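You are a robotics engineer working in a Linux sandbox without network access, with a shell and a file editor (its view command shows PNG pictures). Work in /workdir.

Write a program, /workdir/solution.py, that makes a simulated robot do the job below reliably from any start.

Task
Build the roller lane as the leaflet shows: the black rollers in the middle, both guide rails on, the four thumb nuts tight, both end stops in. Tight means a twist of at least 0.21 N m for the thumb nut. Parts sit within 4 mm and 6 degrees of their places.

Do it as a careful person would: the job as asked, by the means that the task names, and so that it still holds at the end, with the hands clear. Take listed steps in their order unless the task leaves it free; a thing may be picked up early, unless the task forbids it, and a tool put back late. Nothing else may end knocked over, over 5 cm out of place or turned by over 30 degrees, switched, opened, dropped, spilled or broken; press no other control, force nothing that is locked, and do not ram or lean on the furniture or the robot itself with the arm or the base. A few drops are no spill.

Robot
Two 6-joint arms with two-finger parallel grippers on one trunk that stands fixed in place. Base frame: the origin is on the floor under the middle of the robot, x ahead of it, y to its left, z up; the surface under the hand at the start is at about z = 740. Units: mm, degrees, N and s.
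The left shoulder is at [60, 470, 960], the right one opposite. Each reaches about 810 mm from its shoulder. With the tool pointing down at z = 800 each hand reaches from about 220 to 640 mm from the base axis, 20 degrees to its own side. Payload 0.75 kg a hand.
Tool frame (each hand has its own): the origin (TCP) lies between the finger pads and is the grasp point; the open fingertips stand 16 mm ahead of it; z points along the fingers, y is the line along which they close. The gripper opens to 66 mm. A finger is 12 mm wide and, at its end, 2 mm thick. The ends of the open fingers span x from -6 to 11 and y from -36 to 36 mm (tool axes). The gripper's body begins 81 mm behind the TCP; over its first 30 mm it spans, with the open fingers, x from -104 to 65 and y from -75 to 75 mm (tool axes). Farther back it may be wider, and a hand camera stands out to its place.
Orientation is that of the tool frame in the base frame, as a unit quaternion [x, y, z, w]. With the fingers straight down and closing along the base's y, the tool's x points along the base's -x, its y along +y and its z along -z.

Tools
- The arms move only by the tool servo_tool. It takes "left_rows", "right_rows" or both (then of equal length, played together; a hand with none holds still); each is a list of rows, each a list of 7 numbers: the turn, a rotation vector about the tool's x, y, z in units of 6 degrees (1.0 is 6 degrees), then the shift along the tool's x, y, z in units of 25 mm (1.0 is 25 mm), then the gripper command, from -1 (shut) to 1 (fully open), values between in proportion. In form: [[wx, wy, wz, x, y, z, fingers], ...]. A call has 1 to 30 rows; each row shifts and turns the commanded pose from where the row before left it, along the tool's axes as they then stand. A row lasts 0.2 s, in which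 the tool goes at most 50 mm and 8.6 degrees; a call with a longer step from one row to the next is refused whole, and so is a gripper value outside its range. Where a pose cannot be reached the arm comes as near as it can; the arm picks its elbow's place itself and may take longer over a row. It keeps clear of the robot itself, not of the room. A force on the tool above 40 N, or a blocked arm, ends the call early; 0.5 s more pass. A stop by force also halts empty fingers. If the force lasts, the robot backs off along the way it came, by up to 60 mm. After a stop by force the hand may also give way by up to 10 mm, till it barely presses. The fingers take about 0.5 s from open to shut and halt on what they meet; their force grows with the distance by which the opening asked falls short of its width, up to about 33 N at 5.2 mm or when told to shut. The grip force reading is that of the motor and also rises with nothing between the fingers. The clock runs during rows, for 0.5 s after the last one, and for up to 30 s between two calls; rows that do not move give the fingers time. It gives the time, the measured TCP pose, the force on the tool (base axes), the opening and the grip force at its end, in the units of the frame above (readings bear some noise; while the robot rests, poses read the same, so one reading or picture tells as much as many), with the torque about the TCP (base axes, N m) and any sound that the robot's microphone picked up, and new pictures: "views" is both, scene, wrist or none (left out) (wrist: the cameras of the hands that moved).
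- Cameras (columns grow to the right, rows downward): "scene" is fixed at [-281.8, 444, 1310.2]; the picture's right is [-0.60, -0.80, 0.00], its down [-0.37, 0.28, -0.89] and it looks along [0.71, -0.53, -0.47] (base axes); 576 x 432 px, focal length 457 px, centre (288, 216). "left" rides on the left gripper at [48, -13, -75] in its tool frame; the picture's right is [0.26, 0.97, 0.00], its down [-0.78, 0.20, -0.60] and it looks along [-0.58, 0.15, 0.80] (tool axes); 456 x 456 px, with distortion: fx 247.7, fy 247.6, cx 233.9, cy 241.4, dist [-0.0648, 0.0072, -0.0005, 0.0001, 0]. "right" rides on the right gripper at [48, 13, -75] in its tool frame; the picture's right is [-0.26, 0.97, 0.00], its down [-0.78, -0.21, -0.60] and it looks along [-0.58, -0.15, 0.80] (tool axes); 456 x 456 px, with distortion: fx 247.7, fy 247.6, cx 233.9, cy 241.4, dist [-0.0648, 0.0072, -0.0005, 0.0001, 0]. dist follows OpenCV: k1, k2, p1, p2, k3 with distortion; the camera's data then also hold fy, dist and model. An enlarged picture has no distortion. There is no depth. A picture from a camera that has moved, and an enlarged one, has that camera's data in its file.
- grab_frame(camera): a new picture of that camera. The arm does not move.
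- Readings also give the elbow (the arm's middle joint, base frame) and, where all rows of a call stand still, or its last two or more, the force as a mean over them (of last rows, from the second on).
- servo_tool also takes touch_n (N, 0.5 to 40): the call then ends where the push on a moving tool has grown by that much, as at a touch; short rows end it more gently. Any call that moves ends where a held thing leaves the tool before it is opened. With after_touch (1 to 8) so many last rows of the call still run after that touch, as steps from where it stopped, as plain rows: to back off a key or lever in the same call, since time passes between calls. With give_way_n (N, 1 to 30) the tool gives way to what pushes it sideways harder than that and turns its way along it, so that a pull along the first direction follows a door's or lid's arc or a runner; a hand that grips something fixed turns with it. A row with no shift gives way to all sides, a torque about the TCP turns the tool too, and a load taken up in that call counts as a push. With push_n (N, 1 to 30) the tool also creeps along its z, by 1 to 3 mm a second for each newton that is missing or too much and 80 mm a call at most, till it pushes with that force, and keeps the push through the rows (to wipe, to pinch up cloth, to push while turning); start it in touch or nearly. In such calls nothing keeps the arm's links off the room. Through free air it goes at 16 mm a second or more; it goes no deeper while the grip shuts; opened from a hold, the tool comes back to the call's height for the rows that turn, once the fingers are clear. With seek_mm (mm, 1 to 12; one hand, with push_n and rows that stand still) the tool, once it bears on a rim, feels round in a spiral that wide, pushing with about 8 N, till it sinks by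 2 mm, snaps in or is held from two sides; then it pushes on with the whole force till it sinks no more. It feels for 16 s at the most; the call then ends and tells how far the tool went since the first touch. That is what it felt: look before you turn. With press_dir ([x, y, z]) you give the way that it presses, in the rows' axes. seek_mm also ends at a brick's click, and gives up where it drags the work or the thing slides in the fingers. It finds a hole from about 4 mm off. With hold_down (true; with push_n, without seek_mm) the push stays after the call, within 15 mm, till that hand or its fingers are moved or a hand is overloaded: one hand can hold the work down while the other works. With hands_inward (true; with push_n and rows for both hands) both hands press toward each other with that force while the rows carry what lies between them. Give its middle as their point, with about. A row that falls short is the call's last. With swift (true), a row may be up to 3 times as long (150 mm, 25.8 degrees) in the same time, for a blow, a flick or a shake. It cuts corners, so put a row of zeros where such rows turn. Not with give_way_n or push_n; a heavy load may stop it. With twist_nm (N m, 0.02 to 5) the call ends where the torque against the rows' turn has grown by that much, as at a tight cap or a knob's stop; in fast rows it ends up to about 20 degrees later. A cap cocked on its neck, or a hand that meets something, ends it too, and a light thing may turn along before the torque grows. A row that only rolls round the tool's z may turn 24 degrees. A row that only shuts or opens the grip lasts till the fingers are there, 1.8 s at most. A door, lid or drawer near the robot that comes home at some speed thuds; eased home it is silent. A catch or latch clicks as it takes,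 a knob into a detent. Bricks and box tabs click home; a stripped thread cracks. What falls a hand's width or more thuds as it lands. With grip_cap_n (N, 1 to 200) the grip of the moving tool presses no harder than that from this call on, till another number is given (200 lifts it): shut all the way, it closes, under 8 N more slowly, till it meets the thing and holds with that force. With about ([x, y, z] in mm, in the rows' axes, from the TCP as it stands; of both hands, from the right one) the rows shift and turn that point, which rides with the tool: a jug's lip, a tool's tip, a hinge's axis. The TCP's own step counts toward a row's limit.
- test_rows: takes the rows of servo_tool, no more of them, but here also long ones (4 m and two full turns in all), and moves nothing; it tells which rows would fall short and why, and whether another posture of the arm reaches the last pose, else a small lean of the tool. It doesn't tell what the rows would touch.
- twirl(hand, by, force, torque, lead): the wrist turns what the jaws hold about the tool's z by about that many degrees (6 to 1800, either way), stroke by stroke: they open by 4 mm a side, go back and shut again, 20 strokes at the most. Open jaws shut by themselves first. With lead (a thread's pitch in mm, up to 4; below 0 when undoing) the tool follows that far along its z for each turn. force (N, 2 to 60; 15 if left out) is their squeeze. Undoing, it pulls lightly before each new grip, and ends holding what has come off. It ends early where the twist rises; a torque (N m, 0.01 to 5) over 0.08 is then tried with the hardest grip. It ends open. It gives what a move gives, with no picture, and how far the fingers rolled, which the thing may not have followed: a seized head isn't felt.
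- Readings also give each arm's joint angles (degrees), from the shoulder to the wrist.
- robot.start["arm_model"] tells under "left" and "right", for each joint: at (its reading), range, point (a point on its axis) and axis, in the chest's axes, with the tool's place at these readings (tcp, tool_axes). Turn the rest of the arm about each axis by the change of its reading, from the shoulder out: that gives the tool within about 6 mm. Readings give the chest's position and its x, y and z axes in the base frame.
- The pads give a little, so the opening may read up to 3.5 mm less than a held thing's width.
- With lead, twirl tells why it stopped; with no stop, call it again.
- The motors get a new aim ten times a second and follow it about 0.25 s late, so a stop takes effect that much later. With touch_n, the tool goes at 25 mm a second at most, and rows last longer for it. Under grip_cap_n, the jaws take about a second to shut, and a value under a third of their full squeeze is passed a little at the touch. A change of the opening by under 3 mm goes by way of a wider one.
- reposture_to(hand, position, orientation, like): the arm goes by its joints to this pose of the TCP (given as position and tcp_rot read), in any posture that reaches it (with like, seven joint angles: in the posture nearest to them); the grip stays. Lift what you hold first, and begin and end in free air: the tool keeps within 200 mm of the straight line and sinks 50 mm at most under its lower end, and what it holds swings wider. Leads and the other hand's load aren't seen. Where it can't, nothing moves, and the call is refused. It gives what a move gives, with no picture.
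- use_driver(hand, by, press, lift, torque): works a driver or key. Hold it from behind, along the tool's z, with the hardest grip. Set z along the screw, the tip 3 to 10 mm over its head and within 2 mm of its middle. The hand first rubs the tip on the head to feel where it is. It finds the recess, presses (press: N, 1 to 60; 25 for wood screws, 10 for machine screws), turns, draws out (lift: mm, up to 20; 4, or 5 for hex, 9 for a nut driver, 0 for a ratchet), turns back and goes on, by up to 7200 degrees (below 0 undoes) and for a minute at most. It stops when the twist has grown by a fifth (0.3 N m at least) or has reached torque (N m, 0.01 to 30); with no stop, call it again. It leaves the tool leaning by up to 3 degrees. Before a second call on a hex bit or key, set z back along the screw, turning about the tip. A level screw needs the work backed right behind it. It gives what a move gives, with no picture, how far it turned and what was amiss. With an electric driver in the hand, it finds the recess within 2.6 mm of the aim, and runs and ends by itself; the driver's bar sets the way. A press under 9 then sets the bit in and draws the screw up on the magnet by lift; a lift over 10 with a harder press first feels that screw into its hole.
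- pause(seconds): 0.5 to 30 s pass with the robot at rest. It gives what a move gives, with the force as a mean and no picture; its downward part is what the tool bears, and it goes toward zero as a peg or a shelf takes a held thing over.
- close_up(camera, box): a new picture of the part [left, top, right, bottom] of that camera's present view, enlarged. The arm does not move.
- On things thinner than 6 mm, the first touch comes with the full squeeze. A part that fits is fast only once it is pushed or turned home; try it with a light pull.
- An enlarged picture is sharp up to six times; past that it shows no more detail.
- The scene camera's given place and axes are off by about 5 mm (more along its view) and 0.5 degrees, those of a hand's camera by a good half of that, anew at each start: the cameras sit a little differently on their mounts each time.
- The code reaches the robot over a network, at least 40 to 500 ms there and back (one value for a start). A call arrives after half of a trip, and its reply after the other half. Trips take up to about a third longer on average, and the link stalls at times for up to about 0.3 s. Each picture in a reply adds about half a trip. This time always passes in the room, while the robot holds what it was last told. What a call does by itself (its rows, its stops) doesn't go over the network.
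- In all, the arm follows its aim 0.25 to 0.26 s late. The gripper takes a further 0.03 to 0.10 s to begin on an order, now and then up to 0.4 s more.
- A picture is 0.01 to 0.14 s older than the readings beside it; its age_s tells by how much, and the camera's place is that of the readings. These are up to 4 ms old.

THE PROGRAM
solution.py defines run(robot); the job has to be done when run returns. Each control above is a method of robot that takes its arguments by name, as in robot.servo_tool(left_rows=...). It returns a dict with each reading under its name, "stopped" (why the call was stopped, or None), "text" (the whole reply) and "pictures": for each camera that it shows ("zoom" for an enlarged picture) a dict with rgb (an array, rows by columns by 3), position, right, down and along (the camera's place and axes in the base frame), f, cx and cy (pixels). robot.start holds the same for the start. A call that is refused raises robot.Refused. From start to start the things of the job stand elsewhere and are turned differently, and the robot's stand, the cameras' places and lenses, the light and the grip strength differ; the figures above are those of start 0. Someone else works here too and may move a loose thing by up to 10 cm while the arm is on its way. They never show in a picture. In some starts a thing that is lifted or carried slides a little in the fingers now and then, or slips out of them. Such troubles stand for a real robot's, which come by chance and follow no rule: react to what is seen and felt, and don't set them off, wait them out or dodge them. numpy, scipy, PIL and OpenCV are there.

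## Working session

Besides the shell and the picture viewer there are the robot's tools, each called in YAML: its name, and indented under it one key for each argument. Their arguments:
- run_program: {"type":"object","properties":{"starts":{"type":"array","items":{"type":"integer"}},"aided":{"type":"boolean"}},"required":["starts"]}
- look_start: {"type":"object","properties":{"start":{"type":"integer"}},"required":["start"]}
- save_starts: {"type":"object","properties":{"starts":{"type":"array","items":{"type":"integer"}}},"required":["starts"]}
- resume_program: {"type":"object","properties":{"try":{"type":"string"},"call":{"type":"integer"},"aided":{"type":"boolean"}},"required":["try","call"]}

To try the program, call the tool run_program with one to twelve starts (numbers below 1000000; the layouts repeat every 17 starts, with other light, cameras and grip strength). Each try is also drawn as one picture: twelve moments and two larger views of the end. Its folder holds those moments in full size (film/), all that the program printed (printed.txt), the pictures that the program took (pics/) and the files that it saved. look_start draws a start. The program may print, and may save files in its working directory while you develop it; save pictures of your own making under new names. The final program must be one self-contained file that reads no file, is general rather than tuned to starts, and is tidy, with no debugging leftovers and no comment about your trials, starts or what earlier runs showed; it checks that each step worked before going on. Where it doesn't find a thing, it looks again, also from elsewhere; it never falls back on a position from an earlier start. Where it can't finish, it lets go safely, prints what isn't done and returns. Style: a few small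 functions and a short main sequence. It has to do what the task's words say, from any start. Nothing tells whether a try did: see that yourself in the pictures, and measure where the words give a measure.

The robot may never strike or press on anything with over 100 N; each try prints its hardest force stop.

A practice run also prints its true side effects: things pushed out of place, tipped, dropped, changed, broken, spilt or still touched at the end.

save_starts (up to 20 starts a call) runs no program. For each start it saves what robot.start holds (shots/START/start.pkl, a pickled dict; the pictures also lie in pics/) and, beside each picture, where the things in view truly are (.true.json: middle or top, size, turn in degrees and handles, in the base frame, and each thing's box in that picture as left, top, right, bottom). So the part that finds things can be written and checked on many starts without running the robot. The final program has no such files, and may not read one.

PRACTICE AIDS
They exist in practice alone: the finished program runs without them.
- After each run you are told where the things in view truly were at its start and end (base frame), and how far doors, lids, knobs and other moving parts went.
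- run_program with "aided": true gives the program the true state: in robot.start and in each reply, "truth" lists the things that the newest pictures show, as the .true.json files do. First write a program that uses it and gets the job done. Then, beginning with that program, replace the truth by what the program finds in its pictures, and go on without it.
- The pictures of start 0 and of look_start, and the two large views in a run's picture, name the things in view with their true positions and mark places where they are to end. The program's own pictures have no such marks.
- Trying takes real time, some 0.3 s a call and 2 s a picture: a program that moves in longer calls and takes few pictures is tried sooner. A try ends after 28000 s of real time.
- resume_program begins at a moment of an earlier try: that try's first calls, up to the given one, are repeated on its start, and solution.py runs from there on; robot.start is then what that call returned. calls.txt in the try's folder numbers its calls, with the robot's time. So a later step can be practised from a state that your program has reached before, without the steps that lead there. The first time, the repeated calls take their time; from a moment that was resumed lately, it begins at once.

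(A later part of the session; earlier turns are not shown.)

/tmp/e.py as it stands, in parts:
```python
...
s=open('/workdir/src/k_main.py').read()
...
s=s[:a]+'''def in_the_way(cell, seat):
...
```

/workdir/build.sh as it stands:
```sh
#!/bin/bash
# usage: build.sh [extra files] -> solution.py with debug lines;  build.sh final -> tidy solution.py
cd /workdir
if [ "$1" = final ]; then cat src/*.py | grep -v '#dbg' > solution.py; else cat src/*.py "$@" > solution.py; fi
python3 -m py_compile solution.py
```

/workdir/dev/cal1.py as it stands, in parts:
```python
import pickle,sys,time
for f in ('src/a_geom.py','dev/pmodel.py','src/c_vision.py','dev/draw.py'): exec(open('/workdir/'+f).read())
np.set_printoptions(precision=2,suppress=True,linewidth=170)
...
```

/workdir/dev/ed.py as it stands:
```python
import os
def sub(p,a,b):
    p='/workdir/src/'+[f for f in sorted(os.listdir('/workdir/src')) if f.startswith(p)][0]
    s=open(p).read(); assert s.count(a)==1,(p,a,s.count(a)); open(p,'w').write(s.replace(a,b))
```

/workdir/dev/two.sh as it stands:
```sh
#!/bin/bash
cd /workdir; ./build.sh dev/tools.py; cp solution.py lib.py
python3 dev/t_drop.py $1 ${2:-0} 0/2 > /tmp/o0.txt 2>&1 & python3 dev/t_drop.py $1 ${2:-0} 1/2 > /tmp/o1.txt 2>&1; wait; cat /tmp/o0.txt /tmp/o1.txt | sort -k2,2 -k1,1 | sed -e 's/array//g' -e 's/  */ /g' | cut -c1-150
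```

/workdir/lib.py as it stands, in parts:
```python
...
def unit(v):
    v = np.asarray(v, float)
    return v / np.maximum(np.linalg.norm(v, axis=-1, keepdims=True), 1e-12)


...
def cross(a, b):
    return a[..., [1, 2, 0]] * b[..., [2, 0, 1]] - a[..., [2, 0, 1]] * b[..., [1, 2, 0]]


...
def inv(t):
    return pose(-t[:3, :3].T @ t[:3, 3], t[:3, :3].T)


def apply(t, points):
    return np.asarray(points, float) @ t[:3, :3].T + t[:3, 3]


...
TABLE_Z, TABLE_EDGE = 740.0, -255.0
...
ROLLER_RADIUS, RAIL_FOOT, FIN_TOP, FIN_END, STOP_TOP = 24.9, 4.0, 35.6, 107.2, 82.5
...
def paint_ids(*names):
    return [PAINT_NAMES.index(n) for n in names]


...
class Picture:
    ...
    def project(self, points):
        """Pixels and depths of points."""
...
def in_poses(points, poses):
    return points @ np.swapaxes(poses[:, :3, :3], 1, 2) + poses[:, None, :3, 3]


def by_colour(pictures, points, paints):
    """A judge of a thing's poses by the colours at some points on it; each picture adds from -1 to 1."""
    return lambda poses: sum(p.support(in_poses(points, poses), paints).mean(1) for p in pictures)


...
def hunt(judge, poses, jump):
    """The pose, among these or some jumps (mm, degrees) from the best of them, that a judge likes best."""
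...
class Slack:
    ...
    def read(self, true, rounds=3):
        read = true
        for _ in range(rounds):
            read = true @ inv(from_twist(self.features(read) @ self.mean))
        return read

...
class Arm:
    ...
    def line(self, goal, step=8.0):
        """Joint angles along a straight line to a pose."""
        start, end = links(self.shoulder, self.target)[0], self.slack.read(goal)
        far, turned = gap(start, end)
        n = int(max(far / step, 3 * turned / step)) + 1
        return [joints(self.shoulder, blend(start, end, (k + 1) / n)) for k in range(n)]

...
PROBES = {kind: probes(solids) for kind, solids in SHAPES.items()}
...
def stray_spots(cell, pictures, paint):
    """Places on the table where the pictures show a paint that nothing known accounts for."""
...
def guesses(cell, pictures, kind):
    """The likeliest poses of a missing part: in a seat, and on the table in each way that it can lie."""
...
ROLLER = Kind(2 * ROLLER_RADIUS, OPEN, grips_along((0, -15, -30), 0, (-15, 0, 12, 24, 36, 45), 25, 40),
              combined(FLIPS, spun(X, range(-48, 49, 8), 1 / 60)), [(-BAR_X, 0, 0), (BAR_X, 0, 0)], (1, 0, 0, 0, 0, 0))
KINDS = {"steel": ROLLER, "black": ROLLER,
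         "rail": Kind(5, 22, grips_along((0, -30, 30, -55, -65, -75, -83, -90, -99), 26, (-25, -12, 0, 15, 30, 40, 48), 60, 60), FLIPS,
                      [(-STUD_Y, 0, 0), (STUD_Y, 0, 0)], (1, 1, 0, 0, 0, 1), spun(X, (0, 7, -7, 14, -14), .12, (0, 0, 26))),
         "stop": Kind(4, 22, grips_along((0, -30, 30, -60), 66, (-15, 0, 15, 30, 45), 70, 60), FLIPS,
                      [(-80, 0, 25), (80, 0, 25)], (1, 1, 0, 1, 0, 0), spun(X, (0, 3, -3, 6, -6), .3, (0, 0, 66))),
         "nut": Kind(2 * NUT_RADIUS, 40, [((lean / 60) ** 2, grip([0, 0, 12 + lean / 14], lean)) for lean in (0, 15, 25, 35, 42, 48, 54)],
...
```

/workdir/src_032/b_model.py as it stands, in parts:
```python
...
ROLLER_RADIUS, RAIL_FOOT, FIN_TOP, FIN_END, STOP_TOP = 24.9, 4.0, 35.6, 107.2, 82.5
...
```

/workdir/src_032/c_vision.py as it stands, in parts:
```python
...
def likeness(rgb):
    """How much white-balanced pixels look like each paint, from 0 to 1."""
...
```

```bash
cd /workdir && python3 - <<'E'
import sys; sys.path.insert(0,'/workdir/dev')
from ed import sub
sub('c_','''        for number in np.unique(paint[paint > 0]):
            self.vote[number][cv2.dilate(np.uint8(paint == number), np.ones((5, 5))) > 0] *= 0
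''','''        for number in np.unique(paint[paint > 0]):
            self.vote[number][cv2.dilate(np.uint8(paint == number), np.ones((5, 5))) > 0] *= 0
        self.plain = np.isin(paint, paint_ids("table", "black")) & (cv2.morphologyEx(np.uint8(paint), cv2.MORPH_GRADIENT, np.ones((5, 5))) == 0)
''')
sub('c_','''def lengthwise(''','''def stray_edges(picture, blur):
    """For eight directions, how near each pixel is to an edge that runs so and that nothing known accounts for."""
    grey = cv2.GaussianBlur(picture.rgb.mean(2), (0, 0), 1)
    dx, dy = (np.int16(1000 * cv2.Sobel(np.sqrt(grey), -1, *order)) for order in ((1, 0), (0, 1)))
    edges, heading = (cv2.Canny(dx, dy, 50, 90, L2gradient=True) > 0) & picture.plain, np.arctan2(dx, -dy.astype(float))
    apart = [cv2.distanceTransform(np.uint8(~edges | (np.abs(np.sin(heading - k * np.pi / 8)) > .3)), cv2.DIST_L2, 3) for k in range(8)]
    near = (1 - np.array(apart) / blur).clip(0)
    return near - near.mean(0)


def by_silhouette(pictures, blur):
    """A judge of a roller's poses by the edges along its sides and round its ends; each picture adds up to 1."""
    sides = [[(x, s * ROLLER_RADIUS, 0), (x + 1, s * ROLLER_RADIUS, 0)] for x in range(-63, 64, 21) for s in (-1, 1)]
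    ends = [[(x, 24 * cos(b), 24 * sin(b)) for b in (a, a + .05)] for x in (-71, 71) for a in np.radians(range(20, 161, 28))]
    outline, maps = np.reshape(sides + ends, (-1, 3)), [stray_edges(p, blur) for p in pictures]

    def judge(poses):
        total, facing = 0, poses.copy()
        for picture, near in zip(pictures, maps):
            facing[:, :3, 1] = unit(cross(picture.camera.position - poses[:, :3, 3], poses[:, :3, 0]))
            facing[:, :3, 2] = cross(facing[:, :3, 0], facing[:, :3, 1])
            points = in_poses(outline, facing)
            run = picture.project(points[:, 1::2])[0] - picture.project(points[:, ::2])[0]
            total += picture.support(points[:, ::2], (np.arctan2(run[..., 1], run[..., 0]) * 8 / np.pi).round().astype(int) % 8, near).mean(1)
        return total
    return judge


def lengthwise(''')
sub('c_','''    def support(self, points, paints):''','''    def support(self, points, paints, votes=None):''')
sub('c_','''        return self.vote[paints, row, column] * (''','''        return (self.vote if votes is None else votes)[paints, row, column] * (''')
sub('g_','''def stray_spots(cell, pictures, paint):
    """Places on the table where the pictures show a paint that nothing known accounts for."""
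    spots = []
    for picture in pictures:
        rows, columns = np.nonzero(picture.vote[paint] > .6)
        if len(rows):
            eye, rays = picture.camera.position, picture.rays(np.c_[columns, rows])
            far = (TABLE_Z + 14 - eye[2]) / np.minimum(rays[:, 2], -1e-3)
            spots += list((eye + rays * far[:, None])[far < picture.distance[rows, columns] + 5])
    spots = np.unique(np.round(apply(inv(cell.frame.pose), np.reshape(spots, (-1, 3)))[:, :2] / 6), axis=0) * 6
    spots = spots[(spots > [TABLE_EDGE - 10, -660]).all(1) & (spots < [160, 660]).all(1)]
    return spots[::len(spots) // 250 + 1]
''','''def stray_spots(cell, pictures, paint, heights):
    """Places (lane axes) at some heights where the pictures show a paint that nothing known accounts for."""
    spots = [np.zeros((0, 3))]
    for picture in pictures:
        rows, columns = np.nonzero(picture.vote[paint] > .6)
        if len(rows):
            eye, rays = picture.camera.position, picture.rays(np.c_[columns, rows])
            for far in (TABLE_Z + np.c_[heights] - eye[2]) / np.minimum(rays[:, 2], -1e-3):
                spots.append((eye + rays * far[:, None])[far < picture.distance[rows, columns] + 5])
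    spots = np.unique(np.round(apply(inv(cell.frame.pose), np.vstack(spots)) / 6), axis=0) * 6
    return spots[(spots[:, :2] > [TABLE_EDGE - 10, -660]).all(1) & (spots[:, :2] < [160, 660]).all(1)]
''')
sub('g_','''    spots = stray_spots(cell, pictures, paints[0])
''','''    spots = stray_spots(cell, pictures, paints[0], [14])[:, :2]
    spots = spots[::len(spots) // 250 + 1]
''')
sub('g_','''def painted(''','''def wild_guesses(cell, pictures, kind, count=20000):
    """Likely poses of a part that has fallen, and may lie anyhow on anything."""
    points, paints = PROBES[kind]
    spots = apply(cell.frame.pose, stray_spots(cell, pictures, paints[0], np.arange(6, 120, 6)))
    support = sum(p.support(spots, paints[0]) for p in pictures)
    spots = spots[np.argsort(-support)[:len(spots) // 5]]
    coarse = fine = colour = by_colour(pictures, points, paints)
    if KINDS[kind] is ROLLER:
        coarse, fine = (lambda poses, edges=by_silhouette(pictures, blur): edges(poses) + (.3 if kind == "black" else .1) * colour(poses) for blur in (8, 4))
    for _ in range(8 * bool(len(spots))):
        angles = np.c_[cell.dice.uniform(-180, 180, count), cell.dice.laplace(0, 12, count), cell.dice.uniform(-180, 180, count)]
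        poses = np.tile(SAME, (count, 1, 1))
        poses[:, :3, :3] = Rotation.from_euler("xyz", angles, degrees=True).as_matrix()
        on_part = cell.dice.choice(points, count) * cell.dice.uniform(0, 1, (count, 1)) ** (kind == "steel")
        poses[:, :3, 3] = cell.dice.choice(spots, count) - (poses[:, :3, :3] @ on_part[:, :, None])[..., 0]
        yield 1, hunt(fine, [hunt(coarse, poses, [12, 5, 5, 20, 5, 5])], [5, 2, 2, 10, 2, 2])


def painted(''')
sub('g_','''    for rank, guess in guesses(cell, pictures, kind):
        if by_colour(pictures, *PROBES[kind])(guess[None])[0] > .2:
''','''    for rank, guess in [*guesses(cell, pictures, kind), *wild_guesses(cell, pictures, kind)]:
        if kind == "steel" or by_colour(pictures, *PROBES[kind])(guess[None])[0] > .2:
''')
E
dev/two.sh steel,black 0
```

```text
136:0 black OK err 0.4 tilt 93/94 true [ -8. 260. 30.] agr 0.90 154 paint 1.00 35s
136:1 black OK err 0.3 tilt 90/90 true [100. 248. 25.] agr 0.96 153 paint 0.99 38s
138:0 black OK err 0.6 tilt 90/90 true [-12. 334. 31.] agr 0.81 195 paint 1.00 31s
138:1 black OK err 0.9 tilt 88/92 true [ 0. 27. 61.] agr 0.79 159 paint 0.98 31s
141:1 black OK err 0.8 tilt 90/90 true [-230. 113. 29.] agr 0.83 103 paint 0.92 32s
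142:1 black OK err 0.5 tilt 90/90 true [-12. 334. 31.] agr 0.93 144 paint 1.00 29s
143:1 black BAD err 489.8 tilt 90/90 true [325. 279. 25.] agr 0.70 30 paint 0.91 27s
144:1 black OK err 0.4 tilt 93/94 true [-16. 256. 30.] agr 0.91 192 paint 1.00 29s
146:1 black OK err 0.3 tilt 49/131 true [-28. 21. 65.] agr 0.92 150 paint 1.00 29s
148:1 black OK err 0.9 tilt 90/90 true [-11. 281. 31.] agr 0.95 230 paint 0.99 29s
148:2 black OK err 1.1 tilt 121/59 true [-26. 18. 57.] agr 0.83 171 paint 0.98 29s
149:1 black OK err 0.5 tilt 88/92 true [-25. 58. 27.] agr 0.96 156 paint 1.00 31s
151:1 black OK err 0.3 tilt 90/90 true [-8. 44. 25.] agr 0.97 212 paint 1.00 31s
136:2 steel OK err 0.9 tilt 51/51 true [-44. 188. 63.] agr 0.81 155 paint 1.00 30s
137:0 steel OK err 0.5 tilt 81/81 true [-118. 313. 36.] agr 0.86 185 paint 0.99 26s
138:2 steel OK err 0.8 tilt 58/58 true [-28. 184. 58.] agr 0.89 205 paint 1.00 26s
140:0 steel OK err 1.4 tilt 93/86 true [-85. 303. 30.] agr 0.83 151 paint 0.97 29s
141:0 steel OK err 0.5 tilt 83/97 true [-99. 258. 33.] agr 0.78 140 paint 1.00 27s
141:2 steel OK err 3.7 tilt 89/90 true [ -1. 112. 54.] agr 0.83 160 paint 1.00 29s
142:0 steel OK err 0.4 tilt 91/91 true [ 0. -97. 62.] agr 0.78 199 paint 1.00 26s
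143:0 steel OK err 0.5 tilt 90/90 true [-129. 95. 25.] agr 0.81 183 paint 0.98 26s
143:2 steel OK err 0.7 tilt 90/90 true [ -1. 133. 64.] agr 0.80 164 paint 1.00 27s
144:0 steel OK err 0.2 tilt 90/90 true [-141. 125. 25.] agr 0.76 153 paint 0.92 26s
144:2 steel BAD err 5.5 tilt 95/90 true [-141. 125. 25.] agr 0.54 209 paint 0.98 29s
146:2 steel OK err 0.3 tilt 90/90 true [ 0. 140. 64.] agr 0.77 179 paint 1.00 26s
148:3 steel OK err 0.5 tilt 90/90 true [-89. 333. 31.] agr 0.83 199 paint 0.96 26s
149:2 steel OK err 0.8 tilt 83/84 true [ 2. 98. 74.] agr 0.68 167 paint 0.97 28s
151:2 steel OK err 0.9 tilt 94/86 true [ -2. 204. 30.] agr 0.88 155 paint 1.00 28s
```

```bash
cd /workdir && dev/two.sh rail,stop 0
```

```text
136:3 rail OK err 1.0 tilt 19/19 true [45. 51. 70.] agr 0.90 279 paint 0.99 21s
137:1 rail BAD err 779.5 tilt 143/106 true [147. 1. 8.] agr 0.67 12 paint 0.93 17s
138:3 rail OK err 0.8 tilt 107/106 true [-190. -37. 8.] agr 0.76 259 paint 0.96 23s
140:1 rail OK err 0.6 tilt 0/0 true [-204. -12. 18.] agr 1.00 282 paint 0.96 20s
141:3 rail OK err 0.7 tilt 1/0 true [-220. -46. 18.] agr 1.00 240 paint 0.98 21s
141:4 rail OK err 0.7 tilt 0/0 true [-217. -83. 18.] agr 0.99 290 paint 1.00 23s
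142:2 rail OK err 0.6 tilt 0/0 true [-149. 25. 18.] agr 0.99 267 paint 1.00 21s
142:3 rail OK err 0.3 tilt 0/0 true [-208. 39. 18.] agr 1.00 298 paint 0.98 22s
143:3 rail OK err 0.3 tilt 0/0 true [-183. -3. 18.] agr 0.97 160 paint 1.00 20s
143:4 rail OK err 0.4 tilt 22/21 true [-265. 18. 19.] agr 0.90 175 paint 0.92 20s
144:3 rail OK err 0.9 tilt 0/0 true [-192. -56. 18.] agr 1.00 306 paint 0.98 19s
146:3 rail OK err 1.0 tilt 1/1 true [-153. -138. 22.] agr 0.97 214 paint 0.94 22s
146:4 rail none [(([-452., 46., -535.]), 98)] 15s
148:4 rail OK err 0.9 tilt 19/19 true [55. 47. 71.] agr 0.76 289 paint 1.00 20s
148:5 rail OK err 1.9 tilt 1/0 true [-154. -8. 18.] agr 1.00 263 paint 0.83 19s
149:3 rail none [(([ -9., -21., 90.]), 104)] 22s
149:4 rail OK err 0.8 tilt 0/0 true [-153. -25. 18.] agr 0.99 348 paint 0.98 21s
151:3 rail OK err 1.0 tilt 0/0 true [ 36. -19. 97.] agr 0.87 302 paint 0.98 22s
136:7 stop none [(([-211., -41., 2.]), 90)] 17s
137:4 stop OK err 0.9 tilt 93/94 true [ -44. -272. 14.] agr 0.88 130 paint 0.99 18s
138:7 stop none [(([ -27., -178., 48.]), 95)] 17s
138:8 stop none [(([ -31., -178., 47.]), 91), (([ 33., -285., 22.]), 90)] 19s
141:7 stop none [(([ -31., -106., 47.]), 94)] 17s
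143:7 stop OK err 2.3 tilt 90/90 true [ 13. -217. 36.] agr 0.64 163 paint 0.96 17s
144:7 stop none [(([ 7., -310., 46.]), 0)] 16s
146:7 stop none [(([ 7., -341., 46.]), 0)] 15s
146:8 stop none [(([ 2., -342., 46.]), 7), (([ 68., -285., 22.]), 90)] 16s
148:9 stop OK err 1.2 tilt 0/0 true [ 63. -338. 46.] agr 0.89 101 paint 0.81 15s
149:8 stop OK err 1.0 tilt 84/84 true [ -49. -245. 12.] agr 0.79 174 paint 0.86 18s
```

```bash
cd /workdir && dev/two.sh nut 0
```

```text
136:4 nut OK err 0.7 tilt 179/180 true [ -64. -222. 9.] agr 1.00 60 paint 0.78 13s
136:5 nut OK err 0.4 tilt 0/0 true [-161. -196. 9.] agr 0.61 80 paint 0.71 13s
136:6 nut OK err 0.7 tilt 0/0 true [-199. -393. 9.] agr 1.00 67 paint 1.00 11s
137:2 nut OK err 0.5 tilt 1/0 true [-146. -177. 9.] agr 1.00 85 paint 1.00 12s
137:3 nut BAD err 9.2 tilt 0/180 true [ -48. -338. 9.] agr 0.80 15 paint 0.79 11s
138:4 nut OK err 1.0 tilt 1/0 true [-142. -292. 15.] agr 1.00 62 paint 0.99 12s
138:5 nut OK err 0.7 tilt 179/180 true [-188. -235. 9.] agr 0.92 65 paint 0.77 11s
138:6 nut OK err 0.1 tilt 0/0 true [-153. 198. 9.] agr 0.96 100 paint 1.00 12s
140:2 nut OK err 0.5 tilt 1/0 true [ -44. -155. 17.] agr 0.93 81 paint 0.97 12s
140:3 nut OK err 0.3 tilt 177/180 true [-216. -278. 9.] agr 0.98 55 paint 0.61 13s
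141:5 nut BAD err 3.3 tilt 55/90 true [-119. -209. 14.] agr 0.74 43 paint 0.85 11s
141:6 nut OK err 1.1 tilt 179/180 true [-219. -230. 9.] agr 0.95 60 paint 0.75 12s
142:4 nut OK err 0.3 tilt 90/90 true [ -32. -245. 14.] agr 1.00 71 paint 0.91 12s
142:5 nut OK err 0.4 tilt 90/90 true [ -55. -323. 14.] agr 0.93 68 paint 0.89 13s
142:6 nut BAD err 1.8 tilt 1/33 true [-199. -318. 12.] agr 0.89 95 paint 0.99 11s
143:5 nut OK err 0.6 tilt 177/180 true [ -52. -276. 9.] agr 0.96 54 paint 0.78 13s
143:6 nut OK err 1.0 tilt 88/90 true [-152. -159. 14.] agr 0.99 73 paint 0.84 12s
144:4 nut OK err 0.8 tilt 1/0 true [ -43. -159. 17.] agr 0.93 87 paint 0.95 13s
144:5 nut OK err 0.7 tilt 0/0 true [ -45. -302. 9.] agr 0.97 65 paint 0.99 11s
144:6 nut OK err 1.2 tilt 178/180 true [-207. -202. 9.] agr 0.95 61 paint 0.77 12s
146:0 nut OK err 0.4 tilt 1/0 true [-51. 209. 9.] agr 1.00 64 paint 1.00 12s
146:5 nut BAD err 0.6 tilt 167/180 true [-130. -212. 9.] agr 0.91 33 paint 0.81 12s
146:6 nut OK err 1.2 tilt 0/0 true [-51. 210. 9.] agr 0.91 56 paint 0.94 11s
148:0 nut none [(([ -6., -690., 14.]), 90)] 10s
148:6 nut OK err 0.7 tilt 1/0 true [ -14. -193. 9.] agr 1.00 98 paint 0.99 11s
148:7 nut OK err 0.6 tilt 1/0 true [-143. -182. 9.] agr 0.98 90 paint 0.80 11s
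148:8 nut OK err 0.5 tilt 0/0 true [-164. -2. 9.] agr 0.95 97 paint 1.00 11s
149:0 nut BAD err 6.2 tilt 22/42 true [-48. 346. 33.] agr 0.56 36 paint 0.98 11s
149:5 nut BAD err 16.0 tilt 83/90 true [ 102. -273. 14.] agr 0.89 9 paint 0.72 11s
149:6 nut none [(([ 102., -273., 14.]), 90), (([-478., -201., -685.]), 0)] 8s
149:7 nut OK err 0.9 tilt 0/0 true [-48. 347. 9.] agr 1.00 37 paint 0.98 11s
151:0 nut none [(([-805., 566., -726.]), 90)] 8s
151:4 nut OK err 0.5 tilt 0/0 true [ -7. -228. 9.] agr 0.99 86 paint 1.00 11s
151:5 nut OK err 0.5 tilt 90/90 true [-140. -64. 14.] agr 0.97 71 paint 0.82 12s
```

```bash
cd /workdir && for c in 136:7 138:7 144:7 146:8; do ONLY=$c V=1 python3 dev/t_drop.py stop 0 | cut -c1-140; cp /tmp/m.png /tmp/m_$c.png; done;  ONLY=149:3 V=1 python3 dev/t_drop.py rail 0 | cut -c1-140; cp /tmp/m.png /tmp/m_149:3.png; python3 -c "
import cv2,numpy as np
I=[cv2.imread('/tmp/m_%s.png'%c) for c in '136:7 138:7 144:7 146:8 149:3'.split()]
cv2.imwrite('/tmp/m.png',cv2.resize(np.vstack(I),None,fx=.6,fy=.6,interpolation=cv2.INTER_AREA))"
```

```text
   candidate stop 0 [ 245.07 -106.02  741.55] (np.float64(0.18110236220472442), 127) 0.851138859922046
   candidate stop 1 [ 275.72 -609.87  885.25] (np.float64(0.0), 0) 0.9879298454346361
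   candidate stop 1 [ 245.31 -105.41  741.77] (np.float64(0.1951219512195122), 123) 0.8452572568878935
   candidate stop 1 [ 250.71 -663.19  806.69] (np.float64(0.0), 0) 0.989498169274343
   candidate stop 1 [ 254.58 -663.1   812.02] (np.float64(0.0), 0) 0.9887652538536051
   candidate stop 1 [270.26 -37.23 743.15] (np.float64(0.0782608695652174), 115) 0.6963013105862879
   candidate stop 1 [ 283.45 -657.05  905.13] (np.float64(0.0), 0) 0.9948065004580104
   candidate stop 1 [ 240.51 -100.28  742.1 ] (np.float64(0.3170731707317073), 123) 0.8491418469921462
   candidate stop 1 [ 255.27 -642.51  810.39] (np.float64(0.0), 0) 0.9830407813552897
136:7 stop none [(array([-211.,  -41.,    2.]), 90)] 16s
   candidate stop 0 [277.86   7.24 742.  ] (np.float64(0.0), 0) 0.9604928984896828
   candidate stop 1 [ 520.42 -320.52  870.03] (np.float64(0.0), 93) 0.8171085228666591
   candidate stop 1 [ 550.71 -267.66  793.91] (np.float64(0.09523809523809523), 84) 0.7656509399414062
   candidate stop 1 [ 496.73 -302.    873.43] (np.float64(0.045454545454545456), 88) 0.8597767050031849
   lengthwise [('stop', np.int64(-8))]
   candidate stop 1 [ 552.6  -235.06  801.94] (np.float64(0.08641975308641975), 81) 0.6440717701806998
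   candidate stop 1 [ 533.25 -247.22  778.35] (np.float64(0.02631578947368421), 76) 0.8034930282764221
   candidate stop 1 [ 524.14 -376.61  845.85] (np.float64(0.01818181818181818), 110) 0.7064324362742203
   candidate stop 1 [ 493.13 -299.21  860.39] (np.float64(0.2641509433962264), 106) 0.7099140197273315
   candidate stop 1 [ 505.67 -277.06  877.42] (np.float64(0.30337078651685395), 89) 0.7280529814289977
138:7 stop none [(array([ -27., -178.,   48.]), 95)] 17s
   candidate stop 0 [ 566.92 -334.01  742.05] (np.float64(0.07692307692307693), 13) 0.5420697993829474
   candidate stop 1 [ 566.77 -286.61  749.2 ] (np.float64(0.05), 120) 0.9701998681137243
   candidate stop 1 [ 530.82 -318.8   818.94] (np.float64(0.12337662337662338), 154) 0.8683969795986375
   candidate stop 1 [ 530.35 -319.93  821.06] (np.float64(0.10273972602739725), 146) 0.8658047699611598
   candidate stop 1 [ 526.41 -319.16  819.2 ] (np.float64(0.0594059405940594), 101) 0.9736176978128279
   candidate stop 1 [ 531.73 -313.23  829.1 ] (np.float64(0.06382978723404255), 94) 0.9993872735286965
   candidate stop 1 [ 531.16 -322.07  824.08] (np.float64(0.08333333333333333), 96) 0.8835775360806297
   candidate stop 1 [ 532.61 -320.7   816.5 ] (np.float64(0.12658227848101267), 158) 0.8065610037298871
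   candidate stop 1 [ 564.98 -290.39  752.61] (np.float64(0.10526315789473684), 95) 0.9398515422353632
144:7 stop none [(array([   7., -310.,   46.]), 0)] 16s
   candidate stop 0 [ 657.45 -249.85  748.56] (np.float64(0.4263565891472868), 129) 0.8136130862161198
   candidate stop 1 [ 543.3  -227.99  796.91] (np.float64(0.13445378151260504), 119) 0.8217557704016877
   candidate stop 1 [ 544.66 -234.87  808.  ] (np.float64(0.07971014492753623), 138) 0.7741922812886758
   candidate stop 1 [ 540.14 -251.67  781.52] (np.float64(0.18), 150) 0.8064637667325039
   candidate stop 1 [ 541.09 -234.12  800.45] (np.float64(0.14285714285714285), 126) 0.9178149280652322
   candidate stop 1 [ 625.54 -240.14  765.3 ] (np.float64(0.15432098765432098), 162) 0.8879512296178034
   candidate stop 1 [ 626.26 -245.34  770.73] (np.float64(0.20689655172413793), 145) 0.8326837320243363
   candidate stop 1 [ 626.7  -240.9   766.23] (np.float64(0.16981132075471697), 159) 0.8561487385646049
   candidate stop 1 [ 534.33 -248.6   820.28] (np.float64(0.24615384615384617), 130) 0.5579504879665682
146:8 stop none [(array([   2., -342.,   46.]), 7), (array([  68., -285.,   22.]), 90)] 16s
   candidate rail 0 [670.81  77.22 740.34] (np.float64(0.05825242718446602), 103) 0.38568126600325886
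   candidate rail 1 [664.93  79.92 754.76] (np.float64(0.16304347826086957), 92) 0.5231419411026129
   candidate rail 1 [578.16 -31.03 830.42] (np.float64(0.24915824915824916), 297) 0.8496916895171919
   lengthwise [('rail', np.int64(28))]
   candidate rail 1 [565.08 -29.77 836.28] (np.float64(0.2671009771986971), 307) 0.7720894504389735
   lengthwise [('rail', np.int64(-30))]
   candidate rail 1 [567.03 -29.08 835.32] (np.float64(0.2706270627062706), 303) 0.7970264141376202
   candidate rail 1 [578.52 -31.24 829.77] (np.float64(0.21282798833819241), 343) 0.7751076998679982
   lengthwise [('rail', np.int64(-30))]
   candidate rail 1 [568.36 -30.37 834.48] (np.float64(0.29), 300) 0.7814586441713651
   lengthwise [('rail', np.int64(-11))]
   candidate rail 1 [569.09 -52.43 837.27] (np.float64(0.22442244224422442), 303) 0.690414798300984
   lengthwise [('rail', np.int64(-30))]
   candidate rail 1 [574.59 -33.87 832.82] (np.float64(0.22408026755852842), 299) 0.7184365762246622
   candidate rail 1 [554.87 -54.84 841.78] (np.float64(0.127208480565371), 283) 0.8666961786847461
149:3 rail none [(array([ -9., -21.,  90.]), 104)] 23s
```

View /tmp/m.png

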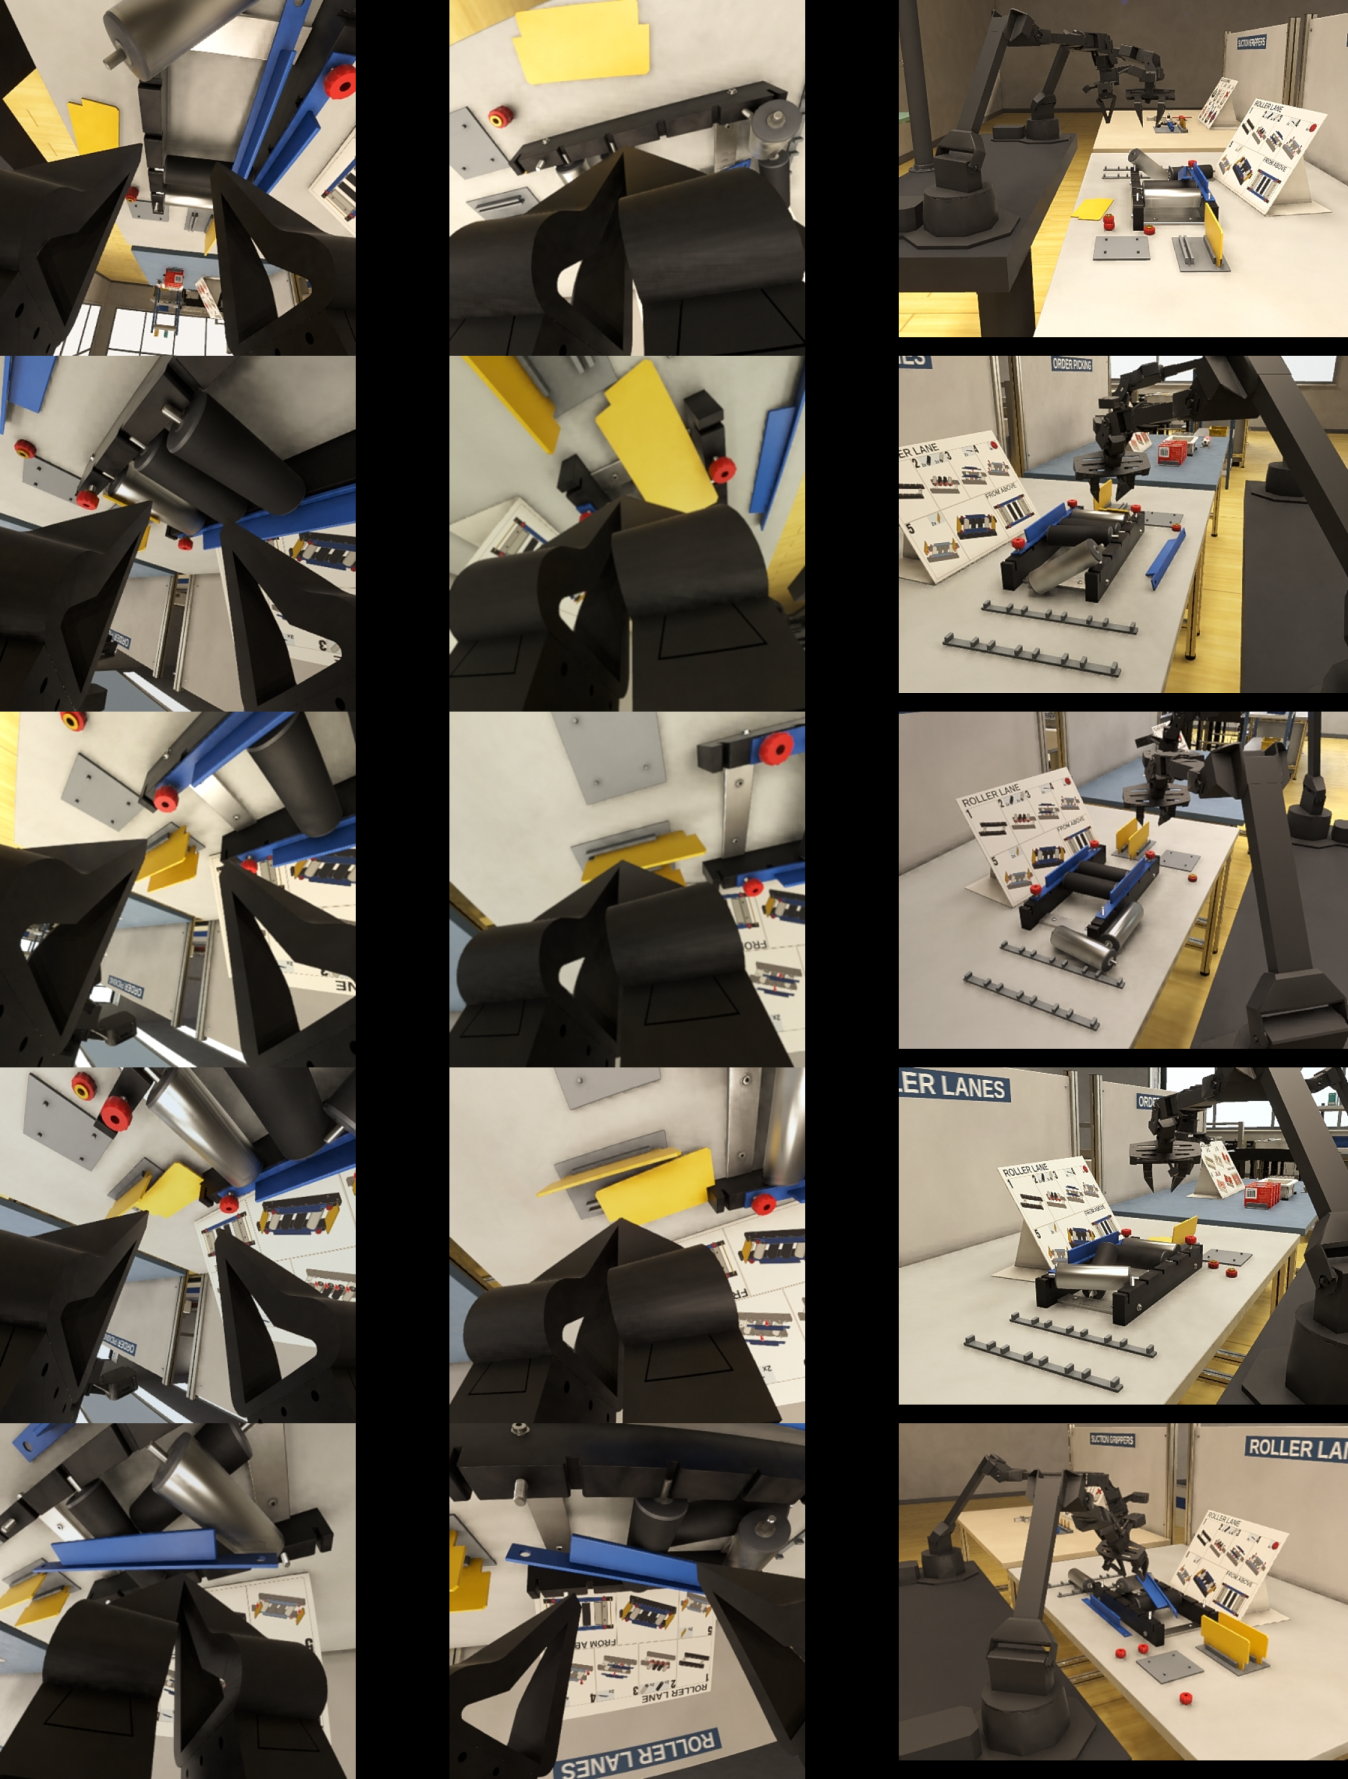

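```bash
cd /workdir && python3 - <<'E'
import sys,re; sys.path.insert(0,'/workdir/dev')
from ed import sub
s=open('src/c_vision.py').read()
a=s.index('def stray_edges'); b=s.index('def lengthwise')
s=s[:a]+'''def stray_edges(picture, paint, blur):
    """For eight directions, how near each pixel is to an edge that runs so, in a paint, and that nothing known accounts for."""
    if paint in paint_ids("black", "cap"):
        image, unknown = np.sqrt(picture.rgb.mean(2)), picture.plain
    else:
        image, unknown = likeness(picture.rgb)[paint] / 8, picture.vote[paint] != 0
    dx, dy = (np.int16(1000 * cv2.Sobel(cv2.GaussianBlur(image, (0, 0), 1), -1, *order)) for order in ((1, 0), (0, 1)))
    edges, heading = (cv2.Canny(dx, dy, 50, 90, L2gradient=True) > 0) & unknown, np.arctan2(dx, -dy.astype(float))
    apart = [cv2.distanceTransform(np.uint8(~edges | (np.abs(np.sin(heading - k * np.pi / 8)) > .3)), cv2.DIST_L2, 3) for k in range(8)]
    near = (1 - np.array(apart) / blur).clip(0)
    return near - near.mean(0)


def by_contour(pictures, kind, paint, blur):
    """A judge of a part's poses by the stray edges along its contour; each picture adds up to 1."""
    dashes = [a + (b - a) * np.c_[[s, s + .02]] for line in CONTOURS[kind] for a, b in zip(np.array(line), np.array(line[1:]))
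              for n in [int(np.linalg.norm(b - a) / 28) + 1] for s in (np.arange(n) + .5) / n]
    maps = [stray_edges(p, paint, blur) for p in pictures]

    def judge(poses):
        total, poses = 0, poses.copy()
        for picture, near in zip(pictures, maps):
            if kind in ("steel", "black"):
                poses[:, :3, 1] = unit(cross(picture.camera.position - poses[:, :3, 3], poses[:, :3, 0]))
                poses[:, :3, 2] = cross(poses[:, :3, 0], poses[:, :3, 1])
            starts, ends = (in_poses(points, poses) for points in np.swapaxes(dashes, 0, 1))
            run = picture.project(ends)[0] - picture.project(starts)[0]
            total += picture.support(starts, (np.arctan2(run[..., 1], run[..., 0]) * 8 / np.pi).round().astype(int) % 8, near).mean(1)
        return total
    return judge


'''+s[b:]
open('src/c_vision.py','w').write(s)
open('src/b_model.py','a').write('''# Lines that outline each long part from most sides; those of a roller hold for an eye on its z axis.
ARCH = [(ROLLER_RADIUS * cos(a), ROLLER_RADIUS * sin(a)) for a in np.linspace(0, np.pi, 7)]
ROLLER_CONTOUR = [[(70, *p) for p in ARCH] + [(-70, *p) for p in ARCH[::-1]] + [(70, *ARCH[0])]]
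CONTOURS = {"steel": ROLLER_CONTOUR, "black": ROLLER_CONTOUR,
            "rail": [[(s * 165, -12, 2), (s * 165, 12, 2), (-s * 165, 12, 2)] for s in (1,)] + [[(-165, 12, 2), (-165, -12, 2), (165, -12, 2)]]
            + [[(-FIN_END, 0, 6), (-FIN_END, 0, FIN_TOP), (FIN_END, 0, FIN_TOP), (FIN_END, 0, 6)]],
            "stop": [[(s * x, 0, z) for x, z in ((0, 0), (75, 0), (75, 25.5), (88.5, 25.5), (88.5, STOP_TOP), (0, STOP_TOP))] for s in (-1, 1)]}
''')
sub('g_','''    if KINDS[kind] is ROLLER:
        coarse, fine = (lambda poses, edges=by_silhouette(pictures, blur): edges(poses) + (.3 if kind == "black" else .1) * colour(poses) for blur in (8, 4))
''','''    if kind in CONTOURS:
        coarse, fine = (lambda poses, contour=by_contour(pictures, kind, paints[0], blur): contour(poses) + (.1 if kind == "steel" else .3) * colour(poses) for blur in (8, 4))
''')
E
dev/two.sh rail,stop 0 | grep -v "OK.*tilt [01]/0"
```

```text
136:3 rail OK err 1.0 tilt 19/19 true [45. 51. 70.] agr 0.89 282 paint 0.99 36s
137:1 rail none [(([147., 1., 8.]), 106)] 30s
138:3 rail OK err 0.8 tilt 107/106 true [-190. -37. 8.] agr 0.76 259 paint 0.96 35s
143:4 rail OK err 0.4 tilt 22/21 true [-265. 18. 19.] agr 0.93 174 paint 0.94 34s
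146:3 rail OK err 1.0 tilt 1/1 true [-153. -138. 22.] agr 0.97 214 paint 0.94 40s
146:4 rail none [(([-452., 46., -535.]), 98)] 32s
148:4 rail OK err 0.8 tilt 19/19 true [55. 47. 71.] agr 0.75 292 paint 1.00 36s
149:3 rail OK err 1.6 tilt 104/104 true [ -9. -21. 90.] agr 0.80 330 paint 0.99 37s
136:7 stop OK err 3.0 tilt 90/90 true [-211. -41. 2.] agr 0.77 161 paint 0.88 27s
137:4 stop OK err 0.7 tilt 94/94 true [ -44. -272. 14.] agr 0.84 127 paint 1.00 27s
138:7 stop none [(([ -27., -178., 48.]), 95)] 27s
138:8 stop OK err 1.6 tilt 89/90 true [ 33. -285. 22.] agr 0.68 123 paint 0.96 27s
141:7 stop OK err 3.3 tilt 93/94 true [ -31. -106. 47.] agr 0.69 146 paint 0.95 31s
143:7 stop OK err 2.3 tilt 90/90 true [ 13. -217. 36.] agr 0.66 162 paint 0.97 27s
144:7 stop none [(([ 7., -310., 46.]), 0)] 26s
146:7 stop BAD err 14.3 tilt 8/0 true [ 7. -341. 46.] agr 0.60 116 paint 0.74 29s
146:8 stop OK err 3.4 tilt 88/90 true [ 68. -285. 22.] agr 0.79 151 paint 0.99 30s
149:8 stop OK err 1.0 tilt 84/84 true [ -49. -245. 12.] agr 0.78 173 paint 0.86 28s
```

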